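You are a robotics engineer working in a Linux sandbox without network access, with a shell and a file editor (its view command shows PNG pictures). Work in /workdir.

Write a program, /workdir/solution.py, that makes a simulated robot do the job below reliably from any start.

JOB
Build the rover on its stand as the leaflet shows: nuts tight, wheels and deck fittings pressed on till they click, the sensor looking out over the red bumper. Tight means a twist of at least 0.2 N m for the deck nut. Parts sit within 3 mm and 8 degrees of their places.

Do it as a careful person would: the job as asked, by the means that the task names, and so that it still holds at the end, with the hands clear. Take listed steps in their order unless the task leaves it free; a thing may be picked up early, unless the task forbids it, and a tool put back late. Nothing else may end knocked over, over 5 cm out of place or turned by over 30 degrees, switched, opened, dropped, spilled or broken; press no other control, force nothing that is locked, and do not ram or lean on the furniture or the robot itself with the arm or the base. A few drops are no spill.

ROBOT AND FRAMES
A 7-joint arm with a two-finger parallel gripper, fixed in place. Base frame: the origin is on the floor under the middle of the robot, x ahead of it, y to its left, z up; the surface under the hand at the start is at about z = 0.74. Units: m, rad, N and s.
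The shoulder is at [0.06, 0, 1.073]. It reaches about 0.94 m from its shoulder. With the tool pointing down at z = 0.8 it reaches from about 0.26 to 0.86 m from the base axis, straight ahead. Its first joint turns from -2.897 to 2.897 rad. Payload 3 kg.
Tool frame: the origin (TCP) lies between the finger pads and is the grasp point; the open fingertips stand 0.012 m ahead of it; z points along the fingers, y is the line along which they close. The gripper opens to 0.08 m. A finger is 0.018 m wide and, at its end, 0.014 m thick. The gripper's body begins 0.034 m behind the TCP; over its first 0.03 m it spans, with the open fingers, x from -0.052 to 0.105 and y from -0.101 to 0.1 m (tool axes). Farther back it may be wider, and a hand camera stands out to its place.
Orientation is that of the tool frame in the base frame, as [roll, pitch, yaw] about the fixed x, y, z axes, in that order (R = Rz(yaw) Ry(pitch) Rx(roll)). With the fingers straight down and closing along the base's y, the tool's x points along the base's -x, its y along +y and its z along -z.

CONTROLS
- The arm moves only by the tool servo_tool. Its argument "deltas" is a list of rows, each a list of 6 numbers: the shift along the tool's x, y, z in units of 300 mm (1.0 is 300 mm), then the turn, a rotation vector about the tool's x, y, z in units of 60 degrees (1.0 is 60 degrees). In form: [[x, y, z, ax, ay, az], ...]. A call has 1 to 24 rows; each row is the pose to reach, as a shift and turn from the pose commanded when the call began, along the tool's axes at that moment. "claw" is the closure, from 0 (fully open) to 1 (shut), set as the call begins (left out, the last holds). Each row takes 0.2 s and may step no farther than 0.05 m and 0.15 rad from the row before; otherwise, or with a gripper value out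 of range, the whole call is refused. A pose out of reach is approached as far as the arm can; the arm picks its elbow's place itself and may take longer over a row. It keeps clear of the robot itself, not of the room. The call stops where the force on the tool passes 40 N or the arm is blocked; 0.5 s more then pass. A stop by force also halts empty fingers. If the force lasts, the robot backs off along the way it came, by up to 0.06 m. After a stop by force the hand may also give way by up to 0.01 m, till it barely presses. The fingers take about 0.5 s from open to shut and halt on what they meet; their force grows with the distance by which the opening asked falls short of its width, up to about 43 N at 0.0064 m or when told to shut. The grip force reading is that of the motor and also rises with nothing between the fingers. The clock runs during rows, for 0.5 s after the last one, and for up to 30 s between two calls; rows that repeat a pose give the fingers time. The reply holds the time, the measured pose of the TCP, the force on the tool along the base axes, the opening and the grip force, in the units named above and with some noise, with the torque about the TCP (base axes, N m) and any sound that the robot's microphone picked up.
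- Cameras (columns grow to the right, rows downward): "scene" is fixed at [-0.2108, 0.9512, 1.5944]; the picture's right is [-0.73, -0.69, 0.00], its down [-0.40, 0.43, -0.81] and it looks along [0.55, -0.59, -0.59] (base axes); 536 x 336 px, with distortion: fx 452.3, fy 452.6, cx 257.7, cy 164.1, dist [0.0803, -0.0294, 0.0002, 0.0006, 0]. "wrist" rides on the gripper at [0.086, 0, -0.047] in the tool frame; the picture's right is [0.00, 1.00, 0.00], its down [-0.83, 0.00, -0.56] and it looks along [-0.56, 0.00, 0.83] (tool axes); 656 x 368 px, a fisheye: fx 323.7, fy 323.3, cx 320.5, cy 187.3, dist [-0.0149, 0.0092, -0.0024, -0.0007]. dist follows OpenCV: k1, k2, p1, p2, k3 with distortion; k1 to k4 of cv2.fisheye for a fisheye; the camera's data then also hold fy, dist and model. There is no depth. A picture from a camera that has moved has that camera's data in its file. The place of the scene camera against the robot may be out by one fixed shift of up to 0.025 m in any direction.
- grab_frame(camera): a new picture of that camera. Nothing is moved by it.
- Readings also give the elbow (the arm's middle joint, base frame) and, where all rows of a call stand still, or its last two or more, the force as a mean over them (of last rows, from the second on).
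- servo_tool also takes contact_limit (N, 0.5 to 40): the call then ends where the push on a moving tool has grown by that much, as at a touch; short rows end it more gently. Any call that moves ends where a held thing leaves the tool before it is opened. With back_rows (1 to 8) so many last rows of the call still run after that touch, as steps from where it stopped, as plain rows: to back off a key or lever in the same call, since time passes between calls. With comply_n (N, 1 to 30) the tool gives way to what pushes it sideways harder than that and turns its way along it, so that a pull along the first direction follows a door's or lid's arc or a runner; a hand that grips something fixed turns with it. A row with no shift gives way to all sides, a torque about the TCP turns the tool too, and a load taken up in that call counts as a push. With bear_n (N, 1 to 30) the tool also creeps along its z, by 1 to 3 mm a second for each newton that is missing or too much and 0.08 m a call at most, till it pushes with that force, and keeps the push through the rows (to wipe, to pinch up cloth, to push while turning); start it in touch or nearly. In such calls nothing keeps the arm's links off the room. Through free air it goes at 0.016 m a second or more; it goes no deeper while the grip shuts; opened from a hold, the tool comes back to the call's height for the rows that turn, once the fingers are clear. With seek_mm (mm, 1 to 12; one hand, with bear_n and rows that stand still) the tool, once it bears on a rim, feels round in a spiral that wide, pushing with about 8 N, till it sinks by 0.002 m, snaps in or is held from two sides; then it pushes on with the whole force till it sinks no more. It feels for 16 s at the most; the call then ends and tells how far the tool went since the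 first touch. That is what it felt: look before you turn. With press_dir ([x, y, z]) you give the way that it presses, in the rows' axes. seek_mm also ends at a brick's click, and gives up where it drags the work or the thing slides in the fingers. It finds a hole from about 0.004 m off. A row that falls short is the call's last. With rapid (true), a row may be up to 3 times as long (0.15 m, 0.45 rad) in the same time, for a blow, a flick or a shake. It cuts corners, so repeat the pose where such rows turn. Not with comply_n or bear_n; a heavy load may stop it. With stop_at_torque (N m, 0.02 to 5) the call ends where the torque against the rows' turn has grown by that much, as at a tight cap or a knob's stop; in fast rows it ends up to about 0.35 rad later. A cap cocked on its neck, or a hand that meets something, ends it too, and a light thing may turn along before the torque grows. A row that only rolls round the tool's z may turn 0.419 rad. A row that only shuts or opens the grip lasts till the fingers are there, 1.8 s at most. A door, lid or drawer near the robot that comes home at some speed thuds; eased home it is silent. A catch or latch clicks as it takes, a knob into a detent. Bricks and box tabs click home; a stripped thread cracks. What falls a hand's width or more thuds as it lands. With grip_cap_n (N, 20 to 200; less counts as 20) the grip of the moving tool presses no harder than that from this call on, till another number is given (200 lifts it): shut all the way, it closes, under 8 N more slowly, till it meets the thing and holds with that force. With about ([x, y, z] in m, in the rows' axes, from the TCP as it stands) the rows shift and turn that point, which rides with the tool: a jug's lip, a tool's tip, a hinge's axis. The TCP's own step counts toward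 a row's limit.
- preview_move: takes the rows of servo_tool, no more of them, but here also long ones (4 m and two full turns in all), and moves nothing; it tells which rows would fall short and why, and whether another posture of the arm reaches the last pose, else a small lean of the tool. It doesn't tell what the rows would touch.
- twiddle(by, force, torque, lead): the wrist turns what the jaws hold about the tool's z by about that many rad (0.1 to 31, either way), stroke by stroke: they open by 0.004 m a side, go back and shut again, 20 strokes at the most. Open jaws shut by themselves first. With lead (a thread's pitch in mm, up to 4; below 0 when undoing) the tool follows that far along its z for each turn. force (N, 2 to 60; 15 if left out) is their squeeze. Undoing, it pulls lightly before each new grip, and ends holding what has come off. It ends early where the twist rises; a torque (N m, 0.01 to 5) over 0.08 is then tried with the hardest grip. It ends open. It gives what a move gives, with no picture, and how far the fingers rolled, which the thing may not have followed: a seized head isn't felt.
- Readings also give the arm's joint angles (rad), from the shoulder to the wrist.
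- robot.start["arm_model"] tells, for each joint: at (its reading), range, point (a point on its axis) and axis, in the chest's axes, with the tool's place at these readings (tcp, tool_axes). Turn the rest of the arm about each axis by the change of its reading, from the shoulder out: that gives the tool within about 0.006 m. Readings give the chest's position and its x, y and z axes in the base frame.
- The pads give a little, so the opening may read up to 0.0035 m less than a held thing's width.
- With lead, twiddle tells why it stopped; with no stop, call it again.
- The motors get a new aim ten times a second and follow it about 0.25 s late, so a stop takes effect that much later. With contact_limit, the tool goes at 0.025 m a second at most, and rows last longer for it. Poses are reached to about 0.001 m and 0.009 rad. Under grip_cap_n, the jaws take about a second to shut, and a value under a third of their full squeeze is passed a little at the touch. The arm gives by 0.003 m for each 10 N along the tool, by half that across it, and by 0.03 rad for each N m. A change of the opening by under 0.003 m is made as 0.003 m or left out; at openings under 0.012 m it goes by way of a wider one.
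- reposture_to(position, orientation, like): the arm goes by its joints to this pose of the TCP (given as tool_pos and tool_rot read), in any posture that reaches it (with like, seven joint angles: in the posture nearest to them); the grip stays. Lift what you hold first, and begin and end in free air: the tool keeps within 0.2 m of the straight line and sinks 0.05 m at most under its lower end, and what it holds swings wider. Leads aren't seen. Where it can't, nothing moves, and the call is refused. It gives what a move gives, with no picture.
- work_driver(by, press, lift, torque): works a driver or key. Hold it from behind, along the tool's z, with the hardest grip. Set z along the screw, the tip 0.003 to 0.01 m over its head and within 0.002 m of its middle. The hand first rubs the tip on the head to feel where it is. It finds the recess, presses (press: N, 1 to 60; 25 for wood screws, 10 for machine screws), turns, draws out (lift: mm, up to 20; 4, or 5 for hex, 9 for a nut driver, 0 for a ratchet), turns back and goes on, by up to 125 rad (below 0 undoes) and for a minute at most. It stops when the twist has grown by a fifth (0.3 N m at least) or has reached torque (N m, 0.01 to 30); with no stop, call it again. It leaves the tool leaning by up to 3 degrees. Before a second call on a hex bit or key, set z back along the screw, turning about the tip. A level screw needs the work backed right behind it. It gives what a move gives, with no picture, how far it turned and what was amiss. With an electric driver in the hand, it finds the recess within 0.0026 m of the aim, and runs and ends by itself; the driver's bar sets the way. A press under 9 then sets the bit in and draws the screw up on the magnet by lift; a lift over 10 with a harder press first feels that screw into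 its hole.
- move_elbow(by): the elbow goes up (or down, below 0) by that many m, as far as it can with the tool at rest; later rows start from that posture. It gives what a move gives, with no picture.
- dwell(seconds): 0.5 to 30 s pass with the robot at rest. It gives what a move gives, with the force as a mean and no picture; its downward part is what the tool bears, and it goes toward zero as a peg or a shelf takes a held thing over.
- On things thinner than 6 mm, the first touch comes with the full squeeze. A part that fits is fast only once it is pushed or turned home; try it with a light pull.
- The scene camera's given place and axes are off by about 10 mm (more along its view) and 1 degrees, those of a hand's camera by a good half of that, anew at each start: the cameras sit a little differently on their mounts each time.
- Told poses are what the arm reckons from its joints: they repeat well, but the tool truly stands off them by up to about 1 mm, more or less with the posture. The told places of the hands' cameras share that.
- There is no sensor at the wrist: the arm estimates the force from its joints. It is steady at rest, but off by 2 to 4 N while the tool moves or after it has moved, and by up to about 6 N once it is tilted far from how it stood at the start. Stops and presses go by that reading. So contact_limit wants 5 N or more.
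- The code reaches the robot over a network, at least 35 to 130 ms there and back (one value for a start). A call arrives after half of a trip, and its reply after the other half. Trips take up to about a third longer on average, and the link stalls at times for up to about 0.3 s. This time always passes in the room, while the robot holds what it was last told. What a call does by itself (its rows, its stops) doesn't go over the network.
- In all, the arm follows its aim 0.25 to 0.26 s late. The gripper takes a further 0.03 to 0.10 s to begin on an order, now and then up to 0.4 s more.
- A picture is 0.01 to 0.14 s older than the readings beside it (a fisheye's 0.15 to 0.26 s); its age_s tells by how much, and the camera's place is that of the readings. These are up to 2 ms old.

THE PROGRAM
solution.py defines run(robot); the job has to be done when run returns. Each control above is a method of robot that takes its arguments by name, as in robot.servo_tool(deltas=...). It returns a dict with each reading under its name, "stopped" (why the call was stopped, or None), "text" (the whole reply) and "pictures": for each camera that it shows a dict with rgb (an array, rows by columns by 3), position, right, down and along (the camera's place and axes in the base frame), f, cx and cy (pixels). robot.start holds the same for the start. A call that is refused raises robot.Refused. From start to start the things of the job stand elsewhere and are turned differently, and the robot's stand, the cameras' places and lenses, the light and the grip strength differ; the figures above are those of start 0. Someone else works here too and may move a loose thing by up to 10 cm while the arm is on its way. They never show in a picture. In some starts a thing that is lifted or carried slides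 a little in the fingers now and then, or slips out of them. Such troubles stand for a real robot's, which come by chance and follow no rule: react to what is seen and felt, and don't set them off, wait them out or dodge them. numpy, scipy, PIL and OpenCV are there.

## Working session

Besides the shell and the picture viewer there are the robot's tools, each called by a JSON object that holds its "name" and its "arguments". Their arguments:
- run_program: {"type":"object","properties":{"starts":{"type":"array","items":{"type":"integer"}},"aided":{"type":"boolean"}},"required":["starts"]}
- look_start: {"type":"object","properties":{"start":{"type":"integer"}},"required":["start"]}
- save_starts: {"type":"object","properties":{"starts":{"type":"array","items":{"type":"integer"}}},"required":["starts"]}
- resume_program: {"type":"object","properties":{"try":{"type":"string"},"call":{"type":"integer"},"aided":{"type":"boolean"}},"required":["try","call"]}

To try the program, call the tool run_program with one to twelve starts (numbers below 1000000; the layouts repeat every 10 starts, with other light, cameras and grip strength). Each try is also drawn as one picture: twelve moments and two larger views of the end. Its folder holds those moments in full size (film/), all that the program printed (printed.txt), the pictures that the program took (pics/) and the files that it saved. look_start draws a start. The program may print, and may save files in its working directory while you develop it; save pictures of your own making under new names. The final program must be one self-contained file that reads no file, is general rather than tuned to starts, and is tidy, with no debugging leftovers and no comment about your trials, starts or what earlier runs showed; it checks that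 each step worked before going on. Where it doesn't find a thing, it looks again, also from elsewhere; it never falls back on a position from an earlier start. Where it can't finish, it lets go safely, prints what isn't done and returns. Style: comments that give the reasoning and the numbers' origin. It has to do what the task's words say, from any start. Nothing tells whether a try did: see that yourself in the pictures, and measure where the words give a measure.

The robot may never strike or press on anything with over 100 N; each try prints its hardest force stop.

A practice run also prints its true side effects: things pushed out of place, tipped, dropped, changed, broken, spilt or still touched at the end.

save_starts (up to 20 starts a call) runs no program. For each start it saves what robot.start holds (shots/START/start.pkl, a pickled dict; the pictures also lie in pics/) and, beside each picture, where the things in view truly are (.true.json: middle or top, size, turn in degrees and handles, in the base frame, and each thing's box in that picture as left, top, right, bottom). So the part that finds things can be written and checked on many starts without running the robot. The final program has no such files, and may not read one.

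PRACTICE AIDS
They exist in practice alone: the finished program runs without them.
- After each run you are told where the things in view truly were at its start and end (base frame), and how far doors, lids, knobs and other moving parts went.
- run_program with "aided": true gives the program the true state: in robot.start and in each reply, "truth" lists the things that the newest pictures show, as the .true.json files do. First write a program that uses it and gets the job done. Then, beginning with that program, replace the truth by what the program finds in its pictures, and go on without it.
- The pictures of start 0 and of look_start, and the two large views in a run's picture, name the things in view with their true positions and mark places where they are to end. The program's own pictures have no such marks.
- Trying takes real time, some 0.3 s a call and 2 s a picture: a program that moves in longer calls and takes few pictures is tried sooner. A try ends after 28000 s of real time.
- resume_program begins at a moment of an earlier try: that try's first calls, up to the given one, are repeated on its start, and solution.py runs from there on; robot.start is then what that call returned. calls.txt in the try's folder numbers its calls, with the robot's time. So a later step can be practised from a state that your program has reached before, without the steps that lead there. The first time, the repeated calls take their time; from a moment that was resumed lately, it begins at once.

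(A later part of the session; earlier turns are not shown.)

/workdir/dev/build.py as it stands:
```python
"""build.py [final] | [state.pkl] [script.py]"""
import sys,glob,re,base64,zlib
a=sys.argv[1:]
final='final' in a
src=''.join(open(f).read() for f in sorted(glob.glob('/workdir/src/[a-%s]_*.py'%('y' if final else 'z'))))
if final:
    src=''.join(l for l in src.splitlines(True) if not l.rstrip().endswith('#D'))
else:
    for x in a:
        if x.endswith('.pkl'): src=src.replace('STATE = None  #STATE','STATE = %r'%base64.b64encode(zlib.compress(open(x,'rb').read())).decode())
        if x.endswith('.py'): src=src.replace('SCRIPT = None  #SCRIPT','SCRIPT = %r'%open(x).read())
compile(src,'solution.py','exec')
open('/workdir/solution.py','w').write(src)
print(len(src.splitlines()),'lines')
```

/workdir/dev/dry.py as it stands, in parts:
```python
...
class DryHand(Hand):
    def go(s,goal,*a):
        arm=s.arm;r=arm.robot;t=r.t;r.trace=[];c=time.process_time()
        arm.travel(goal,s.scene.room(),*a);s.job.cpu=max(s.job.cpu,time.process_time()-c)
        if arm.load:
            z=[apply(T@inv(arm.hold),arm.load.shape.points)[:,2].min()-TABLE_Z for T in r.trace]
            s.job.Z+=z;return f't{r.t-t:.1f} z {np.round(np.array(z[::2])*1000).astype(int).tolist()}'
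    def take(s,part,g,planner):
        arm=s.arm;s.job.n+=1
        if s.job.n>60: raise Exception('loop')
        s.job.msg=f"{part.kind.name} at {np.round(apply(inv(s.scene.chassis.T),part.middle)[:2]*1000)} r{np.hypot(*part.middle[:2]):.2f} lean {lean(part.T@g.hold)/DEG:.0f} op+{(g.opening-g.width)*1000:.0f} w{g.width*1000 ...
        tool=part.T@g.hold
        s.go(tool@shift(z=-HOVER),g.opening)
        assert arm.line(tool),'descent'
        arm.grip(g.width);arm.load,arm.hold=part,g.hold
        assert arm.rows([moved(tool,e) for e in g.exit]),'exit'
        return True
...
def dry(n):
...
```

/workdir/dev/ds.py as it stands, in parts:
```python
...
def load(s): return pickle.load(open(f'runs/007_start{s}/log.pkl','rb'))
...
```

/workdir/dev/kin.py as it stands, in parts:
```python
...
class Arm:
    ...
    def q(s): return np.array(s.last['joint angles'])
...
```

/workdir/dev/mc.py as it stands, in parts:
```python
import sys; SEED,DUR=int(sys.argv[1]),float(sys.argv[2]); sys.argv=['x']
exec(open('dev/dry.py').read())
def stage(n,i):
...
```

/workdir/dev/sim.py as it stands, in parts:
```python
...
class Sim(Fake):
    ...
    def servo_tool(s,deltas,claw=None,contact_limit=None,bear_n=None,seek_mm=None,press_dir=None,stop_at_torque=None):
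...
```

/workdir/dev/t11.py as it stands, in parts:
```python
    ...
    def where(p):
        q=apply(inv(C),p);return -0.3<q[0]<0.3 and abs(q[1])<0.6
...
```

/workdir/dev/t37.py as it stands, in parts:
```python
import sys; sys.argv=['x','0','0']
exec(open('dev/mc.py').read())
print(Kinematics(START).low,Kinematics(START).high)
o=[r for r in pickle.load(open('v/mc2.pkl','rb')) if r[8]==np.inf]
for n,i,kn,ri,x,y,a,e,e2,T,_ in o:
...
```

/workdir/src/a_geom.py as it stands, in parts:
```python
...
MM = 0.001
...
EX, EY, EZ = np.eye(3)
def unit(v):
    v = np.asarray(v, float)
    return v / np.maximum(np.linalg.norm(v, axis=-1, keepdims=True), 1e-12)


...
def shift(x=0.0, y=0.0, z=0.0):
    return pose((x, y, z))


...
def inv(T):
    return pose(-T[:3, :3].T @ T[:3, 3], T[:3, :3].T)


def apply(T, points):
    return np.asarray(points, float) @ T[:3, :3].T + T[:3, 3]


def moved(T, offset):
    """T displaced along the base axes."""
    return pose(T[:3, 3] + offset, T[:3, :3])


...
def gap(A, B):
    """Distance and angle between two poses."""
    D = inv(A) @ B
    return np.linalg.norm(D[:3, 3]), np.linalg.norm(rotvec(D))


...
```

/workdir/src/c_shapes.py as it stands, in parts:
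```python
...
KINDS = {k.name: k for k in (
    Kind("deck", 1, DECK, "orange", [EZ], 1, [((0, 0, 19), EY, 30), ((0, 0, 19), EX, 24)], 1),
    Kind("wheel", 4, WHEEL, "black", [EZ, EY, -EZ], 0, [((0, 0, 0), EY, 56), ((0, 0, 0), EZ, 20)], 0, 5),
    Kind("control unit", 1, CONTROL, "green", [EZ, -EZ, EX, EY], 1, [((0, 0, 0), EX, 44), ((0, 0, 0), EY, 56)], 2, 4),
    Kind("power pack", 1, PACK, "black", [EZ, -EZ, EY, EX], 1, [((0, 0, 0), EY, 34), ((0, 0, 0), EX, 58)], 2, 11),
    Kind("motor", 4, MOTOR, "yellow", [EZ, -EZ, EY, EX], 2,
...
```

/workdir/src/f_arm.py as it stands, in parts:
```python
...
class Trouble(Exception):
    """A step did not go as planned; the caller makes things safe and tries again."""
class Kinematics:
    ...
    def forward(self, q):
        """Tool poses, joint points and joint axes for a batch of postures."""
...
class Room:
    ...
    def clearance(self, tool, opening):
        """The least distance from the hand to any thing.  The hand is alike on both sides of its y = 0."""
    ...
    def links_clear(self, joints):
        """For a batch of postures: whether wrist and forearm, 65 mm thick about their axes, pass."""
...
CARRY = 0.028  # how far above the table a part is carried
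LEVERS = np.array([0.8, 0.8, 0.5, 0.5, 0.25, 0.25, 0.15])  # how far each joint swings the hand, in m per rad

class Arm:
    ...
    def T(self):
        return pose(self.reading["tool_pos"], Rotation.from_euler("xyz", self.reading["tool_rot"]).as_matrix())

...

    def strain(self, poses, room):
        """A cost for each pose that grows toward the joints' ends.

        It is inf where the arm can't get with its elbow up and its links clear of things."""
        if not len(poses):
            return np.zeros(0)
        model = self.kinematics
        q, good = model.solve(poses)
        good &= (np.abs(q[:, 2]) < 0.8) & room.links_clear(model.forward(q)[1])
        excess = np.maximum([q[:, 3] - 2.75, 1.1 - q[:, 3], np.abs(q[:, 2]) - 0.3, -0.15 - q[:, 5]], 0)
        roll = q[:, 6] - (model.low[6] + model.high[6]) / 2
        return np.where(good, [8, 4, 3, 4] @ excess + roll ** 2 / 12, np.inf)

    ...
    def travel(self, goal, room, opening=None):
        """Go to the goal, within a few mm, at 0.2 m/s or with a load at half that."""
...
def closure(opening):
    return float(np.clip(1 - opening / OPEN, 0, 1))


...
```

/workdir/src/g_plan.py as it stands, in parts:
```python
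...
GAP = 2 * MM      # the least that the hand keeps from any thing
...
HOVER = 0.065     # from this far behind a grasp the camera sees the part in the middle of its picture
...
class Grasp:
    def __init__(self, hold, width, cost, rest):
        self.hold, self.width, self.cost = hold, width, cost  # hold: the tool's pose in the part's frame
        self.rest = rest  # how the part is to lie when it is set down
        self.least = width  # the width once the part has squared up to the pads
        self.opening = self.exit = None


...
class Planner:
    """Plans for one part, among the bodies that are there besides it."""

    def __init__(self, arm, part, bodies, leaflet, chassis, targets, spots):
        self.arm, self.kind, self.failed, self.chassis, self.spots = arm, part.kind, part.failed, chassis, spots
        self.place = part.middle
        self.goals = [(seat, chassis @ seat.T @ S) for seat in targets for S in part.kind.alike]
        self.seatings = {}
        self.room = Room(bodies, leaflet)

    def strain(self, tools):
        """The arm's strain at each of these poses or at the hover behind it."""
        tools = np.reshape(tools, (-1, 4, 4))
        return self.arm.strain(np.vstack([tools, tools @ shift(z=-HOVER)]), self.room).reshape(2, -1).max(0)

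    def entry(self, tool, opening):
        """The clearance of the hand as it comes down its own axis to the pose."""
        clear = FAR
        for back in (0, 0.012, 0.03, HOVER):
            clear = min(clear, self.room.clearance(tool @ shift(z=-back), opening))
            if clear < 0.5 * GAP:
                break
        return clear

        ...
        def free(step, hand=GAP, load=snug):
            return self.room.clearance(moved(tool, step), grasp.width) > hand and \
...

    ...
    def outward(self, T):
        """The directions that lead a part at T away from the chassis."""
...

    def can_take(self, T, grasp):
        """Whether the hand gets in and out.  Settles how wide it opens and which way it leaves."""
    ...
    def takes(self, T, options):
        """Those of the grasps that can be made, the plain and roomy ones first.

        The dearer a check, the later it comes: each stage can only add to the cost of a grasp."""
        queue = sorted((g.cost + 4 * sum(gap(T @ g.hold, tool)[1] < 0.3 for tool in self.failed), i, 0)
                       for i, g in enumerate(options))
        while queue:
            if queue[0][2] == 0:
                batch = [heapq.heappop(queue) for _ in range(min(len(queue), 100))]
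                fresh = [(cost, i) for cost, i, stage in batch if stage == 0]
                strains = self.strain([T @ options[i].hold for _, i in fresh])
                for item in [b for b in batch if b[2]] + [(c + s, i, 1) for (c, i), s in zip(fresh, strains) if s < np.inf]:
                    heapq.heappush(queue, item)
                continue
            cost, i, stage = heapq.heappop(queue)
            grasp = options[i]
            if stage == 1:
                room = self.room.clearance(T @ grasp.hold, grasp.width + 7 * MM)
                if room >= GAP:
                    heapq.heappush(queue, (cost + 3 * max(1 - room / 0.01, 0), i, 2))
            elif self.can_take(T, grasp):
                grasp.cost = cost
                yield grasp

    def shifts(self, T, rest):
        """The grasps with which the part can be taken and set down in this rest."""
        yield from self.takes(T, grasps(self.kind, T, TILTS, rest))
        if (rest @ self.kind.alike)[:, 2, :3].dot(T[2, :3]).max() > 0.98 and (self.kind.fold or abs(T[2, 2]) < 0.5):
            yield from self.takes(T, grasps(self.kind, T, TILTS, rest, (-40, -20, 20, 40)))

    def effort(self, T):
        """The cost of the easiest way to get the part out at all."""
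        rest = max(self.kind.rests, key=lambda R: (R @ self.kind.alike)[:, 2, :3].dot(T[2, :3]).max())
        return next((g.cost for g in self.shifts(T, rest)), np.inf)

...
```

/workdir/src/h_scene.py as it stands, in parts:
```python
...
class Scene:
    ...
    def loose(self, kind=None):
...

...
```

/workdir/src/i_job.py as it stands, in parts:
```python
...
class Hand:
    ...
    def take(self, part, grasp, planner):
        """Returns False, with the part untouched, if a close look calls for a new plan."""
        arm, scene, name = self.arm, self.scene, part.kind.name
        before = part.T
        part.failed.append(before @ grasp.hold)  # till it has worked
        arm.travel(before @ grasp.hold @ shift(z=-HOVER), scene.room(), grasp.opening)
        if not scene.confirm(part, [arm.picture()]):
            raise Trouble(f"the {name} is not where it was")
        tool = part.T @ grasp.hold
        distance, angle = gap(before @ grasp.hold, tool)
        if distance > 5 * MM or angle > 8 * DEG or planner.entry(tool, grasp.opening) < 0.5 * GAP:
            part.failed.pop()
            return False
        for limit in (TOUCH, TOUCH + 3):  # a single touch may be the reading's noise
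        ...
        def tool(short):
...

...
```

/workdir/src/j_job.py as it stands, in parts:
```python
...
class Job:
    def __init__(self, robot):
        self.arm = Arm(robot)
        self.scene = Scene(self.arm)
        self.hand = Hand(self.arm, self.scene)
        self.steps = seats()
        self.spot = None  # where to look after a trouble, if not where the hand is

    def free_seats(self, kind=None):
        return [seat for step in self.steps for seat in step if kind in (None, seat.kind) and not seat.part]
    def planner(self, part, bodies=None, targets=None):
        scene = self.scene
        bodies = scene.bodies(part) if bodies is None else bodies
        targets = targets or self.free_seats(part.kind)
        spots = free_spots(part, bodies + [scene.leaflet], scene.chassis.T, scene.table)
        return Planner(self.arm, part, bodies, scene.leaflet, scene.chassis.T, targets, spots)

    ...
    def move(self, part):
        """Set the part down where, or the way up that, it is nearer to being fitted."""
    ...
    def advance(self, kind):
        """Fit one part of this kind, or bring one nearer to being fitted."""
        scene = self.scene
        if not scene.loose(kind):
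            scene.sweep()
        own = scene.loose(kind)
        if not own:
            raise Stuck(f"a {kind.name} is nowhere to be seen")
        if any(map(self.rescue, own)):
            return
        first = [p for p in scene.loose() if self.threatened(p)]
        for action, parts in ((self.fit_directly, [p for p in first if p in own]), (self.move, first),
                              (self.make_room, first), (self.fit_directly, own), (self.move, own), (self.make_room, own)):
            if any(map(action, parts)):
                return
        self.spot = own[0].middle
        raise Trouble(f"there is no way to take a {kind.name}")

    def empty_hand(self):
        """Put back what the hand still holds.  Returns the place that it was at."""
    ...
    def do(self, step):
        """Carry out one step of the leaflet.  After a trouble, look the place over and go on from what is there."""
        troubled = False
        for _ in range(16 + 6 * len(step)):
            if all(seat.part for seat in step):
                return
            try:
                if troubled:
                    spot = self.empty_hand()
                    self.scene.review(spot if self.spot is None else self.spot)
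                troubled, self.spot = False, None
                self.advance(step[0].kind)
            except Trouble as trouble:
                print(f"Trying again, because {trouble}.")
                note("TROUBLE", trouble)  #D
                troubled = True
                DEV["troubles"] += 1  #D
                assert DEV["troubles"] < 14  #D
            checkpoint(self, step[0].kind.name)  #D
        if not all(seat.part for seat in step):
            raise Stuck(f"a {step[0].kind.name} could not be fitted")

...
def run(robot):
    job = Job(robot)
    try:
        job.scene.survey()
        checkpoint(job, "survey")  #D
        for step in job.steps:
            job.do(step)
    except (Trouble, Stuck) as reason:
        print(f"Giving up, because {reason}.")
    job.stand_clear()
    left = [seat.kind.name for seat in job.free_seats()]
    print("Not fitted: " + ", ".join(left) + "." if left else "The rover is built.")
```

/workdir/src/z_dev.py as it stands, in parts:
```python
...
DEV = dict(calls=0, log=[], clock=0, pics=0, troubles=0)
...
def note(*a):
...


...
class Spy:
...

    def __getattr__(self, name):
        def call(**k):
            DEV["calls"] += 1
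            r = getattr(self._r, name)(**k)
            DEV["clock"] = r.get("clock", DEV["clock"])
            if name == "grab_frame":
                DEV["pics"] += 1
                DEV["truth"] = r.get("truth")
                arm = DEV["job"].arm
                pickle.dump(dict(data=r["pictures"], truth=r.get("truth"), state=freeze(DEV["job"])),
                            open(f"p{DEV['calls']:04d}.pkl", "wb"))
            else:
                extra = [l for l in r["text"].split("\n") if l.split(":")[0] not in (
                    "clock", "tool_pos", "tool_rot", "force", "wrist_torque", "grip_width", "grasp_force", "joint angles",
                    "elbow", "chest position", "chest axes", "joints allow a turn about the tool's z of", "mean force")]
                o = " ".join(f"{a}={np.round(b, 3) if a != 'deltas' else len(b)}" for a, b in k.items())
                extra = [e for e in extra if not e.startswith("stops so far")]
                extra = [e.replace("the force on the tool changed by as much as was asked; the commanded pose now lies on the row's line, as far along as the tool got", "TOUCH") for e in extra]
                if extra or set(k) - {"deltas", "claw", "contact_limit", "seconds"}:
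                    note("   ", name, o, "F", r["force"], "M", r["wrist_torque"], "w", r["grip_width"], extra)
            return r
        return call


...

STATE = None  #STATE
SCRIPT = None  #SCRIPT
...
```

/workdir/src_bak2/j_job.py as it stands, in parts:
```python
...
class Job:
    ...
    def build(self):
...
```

```bash
cd /workdir && export OMP_NUM_THREADS=1 && python3 - <<'E'
p='src/z_dev.py';s=open(p).read()
s=s.replace('''            DEV["calls"] += 1
            r = getattr(self._r, name)(**k)
''','''            if INJECT and name == "servo_tool" and (r := self.inject(k)):
                return r
            DEV["calls"] += 1
            r = getattr(self._r, name)(**k)
''')
s=s.replace('''    def __getattr__(self, name):''','''    def inject(self, k):
        job = DEV["job"]; arm = job.arm
        names = [f.name for f in traceback.extract_stack()]
        if not arm.load or "travel" not in names or "install" not in names or DEV.get("busy"):
            return None
        kind = arm.load.kind
        if DEV.setdefault("drops", []).count(kind.name) >= (kind.count + 1) // 2 or RNG.random() > INJECT:
            return None
        at = [apply(arm.T, np.array(d[:3]) * 0.3) for d in k["deltas"]]
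        c = [i for i, p in enumerate(at) if np.linalg.norm((p - job.scene.chassis.middle)[:2]) < 0.15]
        if not c or np.linalg.norm((at[0] - at[-1])[:2]) < 0.01:
            return None
        i = RNG.choice(c)
        DEV["busy"] = True; DEV["drops"].append(kind.name)
        self.servo_tool(deltas=k["deltas"][:i + 1])
        self.servo_tool(deltas=[[0.0] * 6] * 2, claw=closure(arm.opening + 0.006))
        r = dict(self.servo_tool(deltas=[[0.0] * 6], claw=1.0))
        DEV["busy"] = False
        note("## DROP", kind.name, "at", np.round(apply(inv(job.scene.chassis.T), at[i]) / MM))
        r["stopped"] = "the held thing left the tool"; r["text"] += "\\nstopped: the held thing left the tool"
        return r

    def __getattr__(self, name):''')
s=s.replace("STATE = None  #STATE","INJECT = 0  #INJECT\nRNG = np.random.default_rng()\nSTATE = None  #STATE")
s=s.replace('''                for step in job.steps:
                    job.do(step)
            except''','''                for step in job.steps:
                    try:
                        job.do(step)
                    except Stuck as reason:
                        note("STUCK", reason); print("STUCK", reason)
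                        if not INJECT or step[0].kind.name in ("deck",):
                            raise
                        k = step[0].kind; k.count -= sum(not z.part for z in step) - len(job.scene.loose(k))
                        if k.name == "motor":
                            job.steps[5][:] = [w for w, m in zip(job.steps[5], step) if m.part]
                        if k.name == "spacer":
                            job.steps[4][:] = [w for w, m in zip(job.steps[4], step) if m.part]
            except''')
open(p,'w').write(s)
p='dev/build.py';s=open(p).read()
s=s.replace("        if x.endswith('.py')","        if x.startswith('inject='): src=src.replace('INJECT = 0  #INJECT','INJECT = '+x[7:])\n        if x.endswith('.py')")
open(p,'w').write(s)
p='src/j_job.py';s=open(p).read()
s=s.replace('''        self.spot = None  # where to look after a trouble, if not where the hand is
''','''        self.spot = None  # where to look after a trouble, if not where the hand is
        self.baffled = 0  # how often in a row no plan was found
''')
s=s.replace('''            if any(map(action, parts)):
                return
        self.spot = own[0].middle
        raise Trouble(f"there is no way to take a {kind.name}")''','''            if any(map(action, parts)):
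                self.baffled = 0
                return
        self.spot, self.baffled = own[0].middle, self.baffled + 1
        note("BAFFLED", [(np.round(apply(inv(scene.chassis.T), p.middle) / MM), p.T[2, :3]) for p in own])  #D
        raise (Trouble if self.baffled < 4 else Stuck)(f"there is no way to take a {kind.name}")''')
s=s.replace('''assert DEV["troubles"] < 14  #D''','''assert DEV["troubles"] < 45  #D''')
open(p,'w').write(s)
E
grep -n "def exit" -A22 src/g_plan.py | head -30
```

```text
109:    def exit(self, T, grasp):
110-        """The steps by which to lift the held part out; None if it is hemmed in."""
111-        tool = T @ grasp.hold
112-        back = -tool[:3, 2]
113-        snug = min(self.room.load_clearance(Body(self.kind.shape, T)), 1.5 * MM) - 0.5 * MM
114-
115-        def free(step, hand=GAP, load=snug):
116-            return self.room.clearance(moved(tool, step), grasp.width) > hand and \
117-                self.room.load_clearance(Body(self.kind.shape, moved(T, step))) > load
118-
119-        # From under the chassis a part first has to come out sideways.
120-        ways = [(0 * EZ, EZ), (0 * EZ, back)] + [(d * out, EZ) for d in (0.015, 0.04) for out in self.outward(T)]
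121-        for aside, way in ways:
122-            path = [3 * MM * EZ + aside * k for k in (0.5, 1)]
123-            path += [path[-1] + d * way for d in (0.008, 0.018, 0.03, 0.045, HOVER)]
124-            if all(map(free, path)) and self.arm.strain([moved(tool, path[-1])], self.room)[0] < np.inf:
125-                roomy = way is EZ and all(free(step, 3 * GAP, 3 * GAP) for step in path[-3:])
126-                return path[:-2] if roomy else path  # in the open, the way across takes over from 33 mm up
127-        return None
128-
129-    def outward(self, T):
130-        """The directions that lead a part at T away from the chassis."""
131-        x, y = (np.sign(apply(inv(self.chassis), T[:3, 3])[i]) * self.chassis[:3, i] for i in (0, 1))
```

```bash
cd /workdir && export OMP_NUM_THREADS=1 && python3 - <<'E'
p='src/f_arm.py';s=open(p).read()
s=s.replace('''        It is inf where the arm can't get with its elbow up and its links clear of things."""''','''        It is inf where the arm can't get with its elbow above its shoulder and its links clear of things."""''')
s=s.replace('''        good &= (np.abs(q[:, 2]) < 0.8) & room.links_clear(model.forward(q)[1])
''','''        good &= (np.abs(q[:, 2]) < 1.5) & room.links_clear(model.forward(q)[1])
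''')
s=s.replace('''        return np.where(good, [8, 4, 3, 4] @ excess + roll ** 2 / 12, np.inf)''','''        return np.where(good, [8, 4, 3, 4] @ excess + roll ** 2 / 12 + AWKWARD * (np.abs(q[:, 2]) > 0.8), np.inf)''')
s=s.replace('''LEVERS = np.array(''','''AWKWARD = 15  # the cost of what is done only if nothing else will do; plain grasps cost 0 to 8
LEVERS = np.array(''')
open(p,'w').write(s)
p='src/g_plan.py';s=open(p).read()
s=s.replace('''        self.opening = self.exit = None
''','''        self.hover, self.opening, self.exit = HOVER, None, None
''')
old=s[s.index("    def strain(self, tools):"):s.index("    def entry")]
s=s.replace(old,'''    def strain(self, tools, hover=HOVER):
        """The arm's strain at each of these poses or at the hover behind it."""
        tools = np.reshape(tools, (-1, 4, 4))
        strain = self.arm.strain(tools, self.room)
        good = strain < np.inf
        strain[good] = np.maximum(strain[good], self.arm.strain(tools[good] @ shift(z=-hover), self.room))
        return strain

''')
old=s[s.index("        # From under the chassis a part first"):s.index("    def outward")]
s=s.replace(old,'''        # From under the rover a part first has to come out sideways.
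        ways = [(0 * EZ, EZ), (0 * EZ, back)] + [(d * out, EZ) for d in (0.015, 0.04, 0.07)
                                                 for out in (*self.outward(T), unit(back * [1, 1, 0]))]
        for aside, way in ways:
            path = [3 * MM * EZ + aside * k for k in (0.25, 0.5, 1)]
            path += [path[-1] + d * way for d in (0.008, 0.018, 0.03, 0.045, HOVER)]
            if all(map(free, path[2 * (not aside.any()):])) and self.arm.strain([moved(tool, path[-1])], self.room)[0] < np.inf:
                roomy = way is EZ and all(free(step, 3 * GAP, 3 * GAP) for step in path[-3:])
                return path[1:-2] if roomy else path[1:]  # in the open, the way across takes over from 33 mm up
        return None

''')
old=s[s.index("        queue = sorted((g.cost + 4 * sum"):s.index("    def shifts")]
s=s.replace(old,'''        queue = sorted((g.cost + 4 * sum(gap(T @ g.hold, tool)[1] < 0.3 for tool in self.failed), i, 0)
                       for i, g in enumerate(options))
        while queue:
            if queue[0][2] == 0:
                batch = [heapq.heappop(queue) for _ in range(min(len(queue), 100))]
                for hover in (HOVER, 0.4 * HOVER):
                    fresh = [(cost, i) for cost, i, stage in batch if stage == 0 and options[i].hover == hover]
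                    for (cost, i), strain in zip(fresh, self.strain([T @ options[i].hold for _, i in fresh], hover)):
                        if strain < np.inf:
                            heapq.heappush(queue, (cost + strain, i, 1))
                        elif hover == HOVER:  # the arm may still get there from closer by
                            heapq.heappush(queue, (cost + AWKWARD, i, 0))
                for cost, i, stage in batch:
                    if stage:
                        heapq.heappush(queue, (cost, i, stage))
                    else:
                        options[i].hover = 0.4 * HOVER
                continue
            cost, i, stage = heapq.heappop(queue)
            grasp = options[i]
            if stage == 1:
                room = self.room.clearance(T @ grasp.hold, grasp.width + 7 * MM)
                if room >= GAP:
                    heapq.heappush(queue, (cost + 3 * max(1 - room / 0.01, 0), i, 2))
            elif self.can_take(T, grasp):
                grasp.cost = cost
                yield grasp

''')
open('v/draft.py','w').write(s)
E
echo
```

```text
(no output)
```

```bash
cd /workdir && export OMP_NUM_THREADS=1 && cp src_bak3/f_arm.py src/f_arm.py && python3 - <<'E'
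p='src/f_arm.py';s=open(p).read()
s=s.replace("def strain(self, poses, room):","def strain(self, poses, room, swivel=0.8):")
s=s.replace('''        It is inf where the arm can't get with its elbow up and its links clear of things."""''','''        It is inf where the arm can't get with its links clear of things and its elbow within `swivel` of upright."""''')
s=s.replace("good &= (np.abs(q[:, 2]) < 0.8) &","good &= (np.abs(q[:, 2]) < swivel) &")
open(p,'w').write(s)
p='src/g_plan.py';s=open(p).read()
s=s.replace('''    """Plans for one part, among the bodies that are there besides it."""

    def __init__(self, arm, part, bodies, leaflet, chassis, targets, spots):
''','''    """Plans for one part, among the bodies that are there besides it.

    A bold plan may swing the elbow far out and come at the part from close by."""

    def __init__(self, arm, part, bodies, leaflet, chassis, targets, spots, bold):
''')
s=s.replace('''        self.place = part.middle
''','''        self.place = part.middle
        self.hover, self.swivel = (0.4 * HOVER, 1.5) if bold else (HOVER, 0.8)
''')
old=s[s.index("    def strain(self, tools):"):s.index("    def entry")]
s=s.replace(old,'''    def strain(self, tools):
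        """The arm's strain at each of these poses or at the hover behind it."""
        tools = np.reshape(tools, (-1, 4, 4))
        strain = self.arm.strain(tools, self.room, self.swivel)
        good = strain < np.inf
        strain[good] = np.maximum(strain[good], self.arm.strain(tools[good] @ shift(z=-self.hover), self.room, self.swivel))
        return strain

''')
old=s[s.index("        # From under the chassis a part first"):s.index("    def outward")]
s=s.replace(old,'''        # From under the rover a part first has to come out sideways.
        ways = [(0 * EZ, EZ), (0 * EZ, back)] + [(d * out, EZ) for d in (0.015, 0.04, 0.07)
                                                 for out in (*self.outward(T), unit(back * [1, 1, 0]))]
        for aside, way in ways:
            path = [3 * MM * EZ + aside * k for k in (0.5, 1)]
            path += [path[-1] + d * way for d in (0.008, 0.018, 0.03, 0.045, HOVER)]
            if all(map(free, path)) and self.arm.strain([moved(tool, path[-1])], self.room, self.swivel)[0] < np.inf:
                roomy = way is EZ and all(free(step, 3 * GAP, 3 * GAP) for step in path[-3:])
                return path[:-2] if roomy else path  # in the open, the way across takes over from 33 mm up
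        return None

''')
open(p,'w').write(s)
p='src/i_job.py';s=open(p).read()
s=s.replace("arm.travel(before @ grasp.hold @ shift(z=-HOVER), scene.room(), grasp.opening)","arm.travel(before @ grasp.hold @ shift(z=-planner.hover), scene.room(), grasp.opening)")
open(p,'w').write(s)
p='src/j_job.py';s=open(p).read()
s=s.replace("scene.chassis.T, targets, spots)","scene.chassis.T, targets, spots, self.baffled > 0)")
open(p,'w').write(s)
p='dev/dry.py';s=open(p).read()
s=s.replace("s.go(tool@shift(z=-HOVER),g.opening)","s.go(tool@shift(z=-planner.hover),g.opening)")
open(p,'w').write(s)
E
cat > dev/t38.py <<'E'
import sys; sys.argv=['x','0','0']
exec(open('dev/mc.py').read())
o=[r for r in pickle.load(open('v/mc2.pkl','rb')) if r[8]==np.inf]
res=[];VERB=0;poses=[]
def note(*a):pass
for n,i,kn,ri,x,y,a,e,e2,T,_ in o:
    job=stage(n,i);sc=job.scene;part=sc.loose(KINDS[kn])[0];part.T=T
    sc.parts=[p for p in sc.parts if p.fitted or p is part]
    r=[]
    for b in (0,1):
        job.baffled=b;r.append(job.planner(part).effort(T)<np.inf)
    msg=''
    if r[1]:
        job.baffled=int(not r[0])
        try: msg=job.move(part)
        except (Trouble,AssertionError) as ex: msg=repr(ex)
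        print(n,kn,ri,round(x*1000),round(y*1000),r,msg,job.msg,flush=True)
    res.append(r)
print(len(res),np.sum(res,0))
E
timeout 560 python3 dev/t38.py | cut -c1-220
```

```text
6 wheel 0 -107 17 [False, np.True_] Trouble('the arm finds no way to get there') wheel at [-107.   17.] r0.71 lean 35 op+11 w56 cost 7.6
2 beacon 1 141 6 [False, np.True_] True beacon at [141.   6.] r0.42 lean 55 op+16 w16 cost 6.9
8 beacon 1 104 -20 [False, np.True_] Trouble('the arm finds no way to get there') beacon at [104. -20.] r0.56 lean 55 op+16 w16 cost 7.1
0 nut 0 145 48 [False, np.True_] Trouble('the arm finds no way to get there') nut at [145.  48.] r0.34 lean 50 op+16 w26 cost 6.9
8 beacon 1 100 -6 [False, np.True_] Trouble('the arm finds no way to get there') beacon at [100.  -6.] r0.56 lean 45 op+11 w16 cost 8.6
5 sensor 1 139 13 [False, np.True_] True sensor at [139.  13.] r0.48 lean 60 op+16 w46 cost 11.9
3 sensor 0 100 -22 [False, np.True_] Trouble('the arm finds no way to get there') sensor at [100. -22.] r0.56 lean 60 op+11 w49 cost 13.5
9 control unit 2 155 -18 [False, np.True_] True control unit at [155. -18.] r0.50 lean 35 op+16 w57 cost 11.0
0 beacon 1 119 -10 [False, np.True_] True beacon at [119. -10.] r0.39 lean 50 op+16 w16 cost 5.5
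4 wheel 3 114 5 [False, np.True_] Trouble('the arm finds no way to get there') wheel at [114.   5.] r0.49 lean 55 op+16 w56 cost 8.2
8 beacon 0 92 -46 [False, np.True_] True beacon at [ 92. -46.] r0.58 lean 50 op+16 w16 cost 6.5
8 beacon 0 102 62 [False, np.True_] True beacon at [102.  62.] r0.55 lean 55 op+16 w16 cost 8.9
6 control unit 0 70 -64 [np.True_, np.True_] True control unit at [ 70. -64.] r0.54 lean 55 op+16 w44 cost 5.7
0 nut 0 114 55 [False, np.True_] Trouble('the arm finds no way to get there') nut at [114.  55.] r0.36 lean 50 op+16 w26 cost 6.4
2 nut 0 98 -22 [False, np.True_] True nut at [ 98. -22.] r0.47 lean 55 op+16 w26 cost 8.7
4 beacon 0 72 68 [False, np.True_] Trouble('the arm finds no way to get there') beacon at [72. 68.] r0.53 lean 50 op+16 w26 cost 13.7
1 beacon 1 31 -67 [False, np.True_] Trouble('the arm finds no way to get there') beacon at [ 31. -67.] r0.56 lean 50 op+16 w16 cost 7.3
2 sensor 1 115 61 [False, np.True_] Trouble('the arm finds no way to get there') sensor at [115.  61.] r0.44 lean 50 op+16 w48 cost 11.4
5 nut 0 -118 9 [False, np.True_] True nut at [-118.    9.] r0.73 lean 30 op+16 w26 cost 4.7
      fake miss [-0.83 -1.72 -0.4 ] [-0.25  0.12 -0.  ] [ 1.298  1.526  0.039  0.47  -0.882  1.646 -0.975]
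3 spacer 0 -89 -51 [False, np.True_] AssertionError('exit') spacer at [-89. -51.] r0.76 lean 55 op+11 w15 cost 7.8
8 beacon 0 120 -22 [False, np.True_] True beacon at [120. -22.] r0.54 lean 25 op+11 w26 cost 11.3
1 spacer 0 -7 -42 [False, np.True_] Trouble('the arm finds no way to get there') spacer at [ -7. -42.] r0.61 lean 55 op+7 w15 cost 8.3
1 beacon 1 79 42 [False, np.True_] Trouble('the arm finds no way to get there') beacon at [79. 42.] r0.59 lean 55 op+7 w16 cost 8.7
7 beacon 0 -77 74 [False, np.True_] True beacon at [-77.  74.] r0.78 lean 35 op+11 w21 cost 11.4
8 motor 1 99 -21 [False, np.True_] True motor at [ 99. -21.] r0.57 lean 55 op+16 w62 cost 9.4
6 beacon 0 98 70 [False, np.True_] True beacon at [98. 70.] r0.51 lean 35 op+16 w21 cost 11.8
0 spacer 0 144 60 [False, np.True_] True spacer at [144.  60.] r0.33 lean 10 op+11 w15 cost 5.4
0 beacon 0 161 65 [False, np.True_] True beacon at [161.  65.] r0.32 lean 50 op+16 w21 cost 11.5
9 wheel 0 117 17 [False, np.True_] True wheel at [117.  17.] r0.54 lean 50 op+16 w56 cost 7.0
```

```bash
cd /workdir && export OMP_NUM_THREADS=1 && V=0 timeout 280 python3 dev/dry.py 4 | cut -c1-200 && python3 dev/build.py inject=0.7 && (V=0 nohup python3 dev/dry.py $(seq 10 49) > v/dry3.log 2>&1 &)
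```

```text
done 4 bad 0 takes 26 simt 333 cpu 64 maxtravelcpu 4.5 carry rows 384 z pct [ 33.  40.  84. 120. 128.]
2278 lines
```

{"name": "run_program", "arguments": {"starts": [120,123,125,127,129], "aided": true}}

```text
start 120: the program ran to its end; ended at 2550 s after 880 calls; force stops 1, the hardest at 40 N; side effects: none; picture: runs/017_start120/film.png
truly, at the start (base frame, m): power pack middle [0.571, 0.292, 0.749], turned -106.0 degrees; drive motor middle [0.453, 0.334, 0.751], turned 4.0 degrees; drive motor middle [0.33, 0.385, 0.751], turned 172.0 degrees; drive motor middle [0.312, 0.313, 0.751], turned 19.0 degrees; drive motor middle [0.536, 0.397, 0.751], turned 173.0 degrees; rover deck middle [0.481, -0.001, 0.75], turned -88.0 degrees; spacer middle [0.448, 0.245, 0.751], turned -12.0 degrees; spacer middle [0.448, 0.537, 0.751], turned -49.0 degrees; rover wheel middle [0.523, 0.487, 0.773], turned 30.0 degrees; rover wheel middle [0.434, -0.176, 0.773], turned 8.0 degrees; rover wheel middle [0.61, 0.537, 0.773], turned 30.0 degrees; rover wheel middle [0.533, -0.163, 0.773], turned 8.0 degrees; deck nut middle [0.549, -0.096, 0.747], turned -8.0 degrees; beacon light middle [0.29, 0.238, 0.748], turned 14.0 degrees; deck nut middle [0.451, -0.256, 0.747], turned -37.0 degrees; beacon light middle [0.456, -0.106, 0.748], turned -161.0 degrees
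truly, at the end (base frame, m): drive motor middle [0.493, 0.23, 0.805], turned -178.0 degrees; drive motor middle [0.415, 0.228, 0.805], turned 1.0 degrees; drive motor middle [0.418, 0.132, 0.805], turned 1.0 degrees; rover deck middle [0.443, 0.18, 0.826], turned -89.0 degrees; rover wheel middle [0.511, 0.248, 0.805], turned 6.0 degrees; rover wheel middle [0.515, 0.117, 0.805], turned 1.0 degrees; rover wheel middle [0.396, 0.245, 0.805], turned 6.0 degrees; deck nut middle [0.507, 0.182, 0.827], turned -76.0 degrees; beacon light middle [0.29, 0.238, 0.748], turned 14.0 degrees; deck nut middle [0.528, 0.071, 0.747], turned -37.0 degrees; beacon light middle [0.456, -0.106, 0.748], turned -161.0 degrees; control unit middle [0.56, 0.116, 0.751], turned 79.0 degrees; distance sensor middle [0.424, 0.42, 0.751], turned 150.0 degrees; rover chassis middle [0.455, 0.18, 0.812], turned -88.0 degrees; leaflet middle [0.769, 0.113, 0.873], turned -93.0 degrees; wheel cradle middle [0.481, -0.17, 0.745], turned -82.0 degrees
Trying again, because the part slipped out.
Trying again, because the part slipped out.
Trying again, because the part slipped out.
Trying again, because the part slipped out.
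Trying again, because the spacer is not squarely in the fingers.
Trying again, because there is no way to take a spacer.
Trying again, because there is no way to take a spacer.
Trying again, because there is no way to take a spacer.
STUCK there is no way to take a spacer
Trying again, because the part slipped out.
Trying again, because the part slipped out.
Trying again, because the part slipped out.
Trying again, because the part slipped out.
Trying again, because the arm was stopped on its way.
Trying again, because there is no way to take a wheel.
Trying again, because there is no way to take a wheel.
Trying again, because there is no way to take a wheel.
STUCK there is no way to take a wheel
ne 2019, in make_room
    if self.planner(part, scene.bodies(part, other)).effort(part.T) < effort - 0.3 and self.move(other):
                                                                                       ~~~~~~~~~^^^^^^^
  File "solution.py", line 2006, in move
    plan = planner.staged(part.T)
  File "solution.py", line 1499, in staged
    needed, tried = self.turns_needed(T), set()
                    ~~~~~~~~~~~~~~~~~^^^
  File "solution.py", line 1480, in turns_needed
    nearest = max(T[2, :3] @ goal[2, :3] for _, goal in self.goals)
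ValueError: max() iterable argument is empty

start 123: the program ran to its end; ended at 1779 s after 634 calls; force stops 0; side effects: none; picture: runs/017_start123/film.png
truly, at the start (base frame, m): power pack middle [0.401, 0.656, 0.749], turned 73.0 degrees; drive motor middle [0.305, 0.609, 0.751], turned 45.0 degrees; drive motor middle [0.218, 0.603, 0.751], turned -149.0 degrees; drive motor middle [0.33, 0.545, 0.751], turned 42.0 degrees; drive motor middle [0.276, 0.699, 0.751], turned -154.0 degrees; rover deck middle [0.473, 0.332, 0.75], turned -139.0 degrees; spacer middle [0.467, 0.744, 0.751], turned 75.0 degrees; rover wheel middle [0.119, 0.714, 0.773], turned 69.0 degrees; rover wheel middle [0.657, 0.264, 0.773], turned 52.0 degrees; rover wheel middle [0.154, 0.808, 0.773], turned 69.0 degrees; rover wheel middle [0.718, 0.343, 0.773], turned 52.0 degrees; deck nut middle [0.67, 0.476, 0.747], turned -112.0 degrees; beacon light middle [0.214, 0.529, 0.748], turned -124.0 degrees; deck nut middle [0.261, 0.482, 0.747], turned -157.0 degrees; beacon light middle [0.55, 0.219, 0.748], turned 172.0 degrees; control unit middle [0.683, 0.174, 0.751], turned 50.0 degrees
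truly, at the end (base frame, m): rover deck middle [0.397, 0.512, 0.826], turned -47.0 degrees; rover wheel middle [0.319, 0.528, 0.805], turned 48.0 degrees; rover wheel middle [0.493, 0.513, 0.805], turned -147.0 degrees; rover wheel middle [0.403, 0.607, 0.805], turned 45.0 degrees; rover wheel middle [0.409, 0.432, 0.805], turned -136.0 degrees; deck nut middle [0.369, 0.484, 0.827], turned -114.0 degrees; beacon light middle [0.214, 0.529, 0.748], turned -124.0 degrees; deck nut middle [0.261, 0.482, 0.747], turned -157.0 degrees; beacon light middle [0.55, 0.219, 0.748], turned 172.0 degrees; control unit middle [0.5, 0.43, 0.762], turned -90.0 degrees; distance sensor middle [0.557, 0.313, 0.763], turned -90.0 degrees; rover chassis middle [0.406, 0.52, 0.812], turned -46.0 degrees; leaflet middle [0.643, 0.767, 0.873], turned -45.0 degrees
Trying again, because the part slipped out.
Trying again, because the part slipped out.
Trying again, because the part slipped out.
Trying again, because the part slipped out.
Trying again, because the part slipped out.
Trying again, because there is no way to take a spacer.
Trying again, because there is no way to take a spacer.
Trying again, because there is no way to take a spacer.
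STUCK there is no way to take a spacer
Trying again, because the part slipped out.
Trying again, because the part slipped out.
Trying again, because the part slipped out.
Trying again, because the part slipped out.
Trying again, because the control unit is not squarely in the fingers.
Trying again, because the control unit is not squarely in the fingers.
Trying again, because there is no way to take a control unit.
Trying again, because there is no way to take a control unit.
Trying again, because there is no way to take a control unit.
STUCK there is no way to take a control unit
STUCK there is no way to take a beacon
STUCK there is no way to take a sensor
left: ['spacer', 'control unit', 'beacon', 'beacon', 'sensor']

start 125: the program ran to its end; ended at 1658 s after 634 calls; force stops 0; side effects: none; picture: runs/017_start125/film.png
truly, at the start (base frame, m): power pack middle [0.096, 0.677, 0.749], turned -34.0 degrees; drive motor middle [0.231, 0.622, 0.751], turned 37.0 degrees; drive motor middle [0.047, 0.612, 0.751], turned -134.0 degrees; drive motor middle [0.2, 0.521, 0.751], turned 46.0 degrees; drive motor middle [0.248, 0.751, 0.751], turned -160.0 degrees; rover deck middle [0.461, 0.4, 0.75], turned -53.0 degrees; spacer middle [0.156, 0.787, 0.751], turned 47.0 degrees; spacer middle [0.272, 0.546, 0.751], turned 69.0 degrees; rover wheel middle [0.016, 0.733, 0.773], turned 63.0 degrees; rover wheel middle [0.546, 0.287, 0.773], turned 16.0 degrees; rover wheel middle [0.061, 0.822, 0.773], turned 63.0 degrees; rover wheel middle [0.642, 0.315, 0.773], turned 16.0 degrees; deck nut middle [0.58, 0.52, 0.747], turned -23.0 degrees; beacon light middle [0.466, 0.131, 0.748], turned -61.0 degrees; deck nut middle [0.651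, 0.209, 0.747], turned 18.0 degrees; beacon light middle [0.386, 0.632, 0.748], turned -171.0 degrees
truly, at the end (base frame, m): rover deck middle [0.327, 0.511, 0.826], turned -44.0 degrees; rover wheel middle [0.249, 0.524, 0.805], turned 50.0 degrees; rover wheel middle [0.343, 0.432, 0.805], turned 51.0 degrees; rover wheel middle [0.33, 0.607, 0.805], turned 46.0 degrees; rover wheel middle [0.423, 0.515, 0.805], turned 50.0 degrees; deck nut middle [0.373, 0.557, 0.827], turned 65.0 degrees; beacon light middle [0.466, 0.131, 0.748], turned -61.0 degrees; deck nut middle [0.418, 0.542, 0.827], turned 33.0 degrees; beacon light middle [0.35, 0.397, 0.748], turned 65.0 degrees; control unit middle [0.336, 0.519, 0.831], turned 135.0 degrees; distance sensor middle [0.707, 0.423, 0.751], turned -22.0 degrees; rover chassis middle [0.336, 0.52, 0.812], turned -45.0 degrees; leaflet middle [0.57, 0.722, 0.873], turned -46.0 degrees; wheel cradle middle [0.591, 0.3, 0.745], turned -74.0 degrees
Trying again, because the part slipped out.
Trying again, because the part slipped out.
Trying again, because the motor is not where it was.
Trying again, because the part slipped out.
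Trying again, because there is no way to take a spacer.
Trying again, because there is no way to take a spacer.
Trying again, because there is no way to take a spacer.
STUCK there is no way to take a spacer
Trying again, because the part slipped out.
Trying again, because the part slipped out.
Trying again, because the part slipped out.
Trying again, because the part slipped out.
Trying again, because the part slipped out.
Trying again, because the control unit is not where it was.
Trying again, because the part slipped out.
Trying again, because there is no way to take a beacon.
Trying again, because there is no way to take a beacon.
Trying again, because there is no way to take a beacon.
STUCK there is no way to take a beacon
STUCK there is no way to take a sensor
left: ['spacer', 'beacon', 'beacon', 'sensor']

start 127: the program ran to its end; ended at 1679 s after 573 calls; force stops 0; side effects: none; picture: runs/017_start127/film.png
truly, at the start (base frame, m): power pack middle [0.427, 0.706, 0.749], turned -118.0 degrees; drive motor middle [0.377, 0.629, 0.751], turned 31.0 degrees; drive motor middle [0.219, 0.686, 0.751], turned -139.0 degrees; drive motor middle [0.3, 0.557, 0.751], turned 40.0 degrees; drive motor middle [0.327, 0.726, 0.751], turned -124.0 degrees; rover deck middle [0.594, 0.443, 0.75], turned -52.0 degrees; spacer middle [0.114, 0.769, 0.751], turned 41.0 degrees; spacer middle [0.21, 0.561, 0.751], turned -122.0 degrees; rover wheel middle [0.259, 0.768, 0.773], turned 50.0 degrees; rover wheel middle [0.655, 0.233, 0.773], turned 62.0 degrees; rover wheel middle [0.323, 0.845, 0.773], turned 50.0 degrees; rover wheel middle [0.702, 0.321, 0.773], turned 62.0 degrees; deck nut middle [0.697, 0.12, 0.747], turned -17.0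 degrees; beacon light middle [0.893, 0.284, 0.748], turned 25.0 degrees; deck nut middle [0.362, 0.455, 0.747], turned 65.0 degrees; beacon light middle [0.465, 0.335, 0.748], turned 70.0 degrees
truly, at the end (base frame, m): rover deck middle [0.468, 0.51, 0.826], turned -45.0 degrees; rover wheel middle [0.471, 0.606, 0.805], turned 49.0 degrees; rover wheel middle [0.483, 0.432, 0.805], turned 50.0 degrees; rover wheel middle [0.39, 0.524, 0.805], turned 47.0 degrees; rover wheel middle [0.565, 0.515, 0.805], turned 35.0 degrees; deck nut middle [0.441, 0.482, 0.827], turned -38.0 degrees; beacon light middle [0.893, 0.284, 0.748], turned 25.0 degrees; deck nut middle [0.514, 0.556, 0.827], turned 25.0 degrees; beacon light middle [0.465, 0.335, 0.748], turned 70.0 degrees; control unit middle [0.477, 0.519, 0.831], turned 135.0 degrees; distance sensor middle [0.583, 0.286, 0.751], turned -90.0 degrees; rover chassis middle [0.477, 0.519, 0.812], turned -45.0 degrees; leaflet middle [0.618, 0.808, 0.873], turned -37.0 degrees; wheel cradle middle [0.677, 0.274, 0.745], turned -29.0 degrees; wheel cradle middle [0.288, 0.806, 0.745], turned -39.0 degrees
Trying again, because the part slipped out.
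Trying again, because the part slipped out.
Trying again, because the motor is not where it was.
Trying again, because the part slipped out.
Trying again, because the part slipped out.
Trying again, because the part slipped out.
Trying again, because the part slipped out.
Trying again, because the part slipped out.
Trying again, because there is no way to take a beacon.
Trying again, because there is no way to take a beacon.
Trying again, because there is no way to take a beacon.
STUCK there is no way to take a beacon
STUCK there is no way to take a sensor
left: ['beacon', 'beacon', 'sensor']

start 129: the program ran to its end; ended at 2844 s after 1122 calls; force stops 0; side effects: none; picture: runs/017_start129/film.png
truly, at the start (base frame, m): power pack middle [0.519, 0.601, 0.749], turned -147.0 degrees; drive motor middle [0.393, 0.535, 0.751], turned 38.0 degrees; drive motor middle [0.24, 0.58, 0.751], turned -123.0 degrees; drive motor middle [0.291, 0.53, 0.751], turned 26.0 degrees; drive motor middle [0.34, 0.659, 0.751], turned -151.0 degrees; rover deck middle [0.666, 0.36, 0.75], turned 44.0 degrees; spacer middle [0.378, 0.385, 0.751], turned 111.0 degrees; spacer middle [0.244, 0.476, 0.751], turned 176.0 degrees; rover wheel middle [0.268, 0.691, 0.773], turned 58.0 degrees; rover wheel middle [0.592, 0.127, 0.773], turned 60.0 degrees; rover wheel middle [0.321, 0.776, 0.773], turned 58.0 degrees; rover wheel middle [0.642, 0.214, 0.773], turned 60.0 degrees; deck nut middle [0.676, 0.1, 0.747], turned 123.0 degrees; beacon light middle [0.752, 0.242, 0.748], turned 171.0 degrees; deck nut middle [0.614, 0.55, 0.747], turned 143.0 degrees; beacon light middle [0.781, 0.205, 0.748], turned -38.0 degrees
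truly, at the end (base frame, m): drive motor middle [0.541, 0.442, 0.805], turned -134.0 degrees; drive motor middle [0.472, 0.509, 0.815], turned -133.0 degrees; rover deck middle [0.469, 0.439, 0.829], turned -44.0 degrees; spacer middle [0.387, 0.371, 0.747], turned 35.0 degrees; rover wheel middle [0.391, 0.452, 0.805], turned -134.0 degrees; rover wheel middle [0.566, 0.444, 0.8], turned 102.0 degrees; rover wheel middle [0.321, 0.775, 0.773], turned 58.0 degrees; rover wheel middle [0.485, 0.362, 0.805], turned 46.0 degrees; deck nut middle [0.442, 0.411, 0.828], turned 57.0 degrees; beacon light middle [0.439, 0.353, 0.83], turned 122.0 degrees; deck nut middle [0.614, 0.55, 0.747], turned 143.0 degrees; beacon light middle [0.384, 0.405, 0.83], turned 104.0 degrees; control unit middle [0.477, 0.447, 0.835], turned 136.0 degrees; distance sensor middle [0.41, 0.377, 0.841], turned -43.0 degrees; rover chassis middle [0.478, 0.449, 0.812], turned -44.0 degrees; leaflet middle [0.713, 0.683, 0.873], turned -47.0 degrees
Trying again, because the part slipped out.
Trying again, because the part slipped out.
Trying again, because the part slipped out.
Trying again, because the part slipped out.
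Trying again, because there is no way to take a motor.
Trying again, because there is no way to take a motor.
Trying again, because there is no way to take a motor.
STUCK there is no way to take a motor
Trying again, because the part slipped out.
Trying again, because there is no way to take a spacer.
Trying again, because there is no way to take a spacer.
Trying again, because there is no way to take a spacer.
STUCK there is no way to take a spacer
Trying again, because the part slipped out.
Trying again, because the part slipped out.
Trying again, because the part slipped out.
Trying again, because the part slipped out.
Trying again, because the part slipped out.
Trying again, because the beacon did not come along.
Trying again, because the part slipped out.
Trying again, because the beacon is not where it was.
Trying again, because the part slipped out.
left: ['motor', 'spacer']
```

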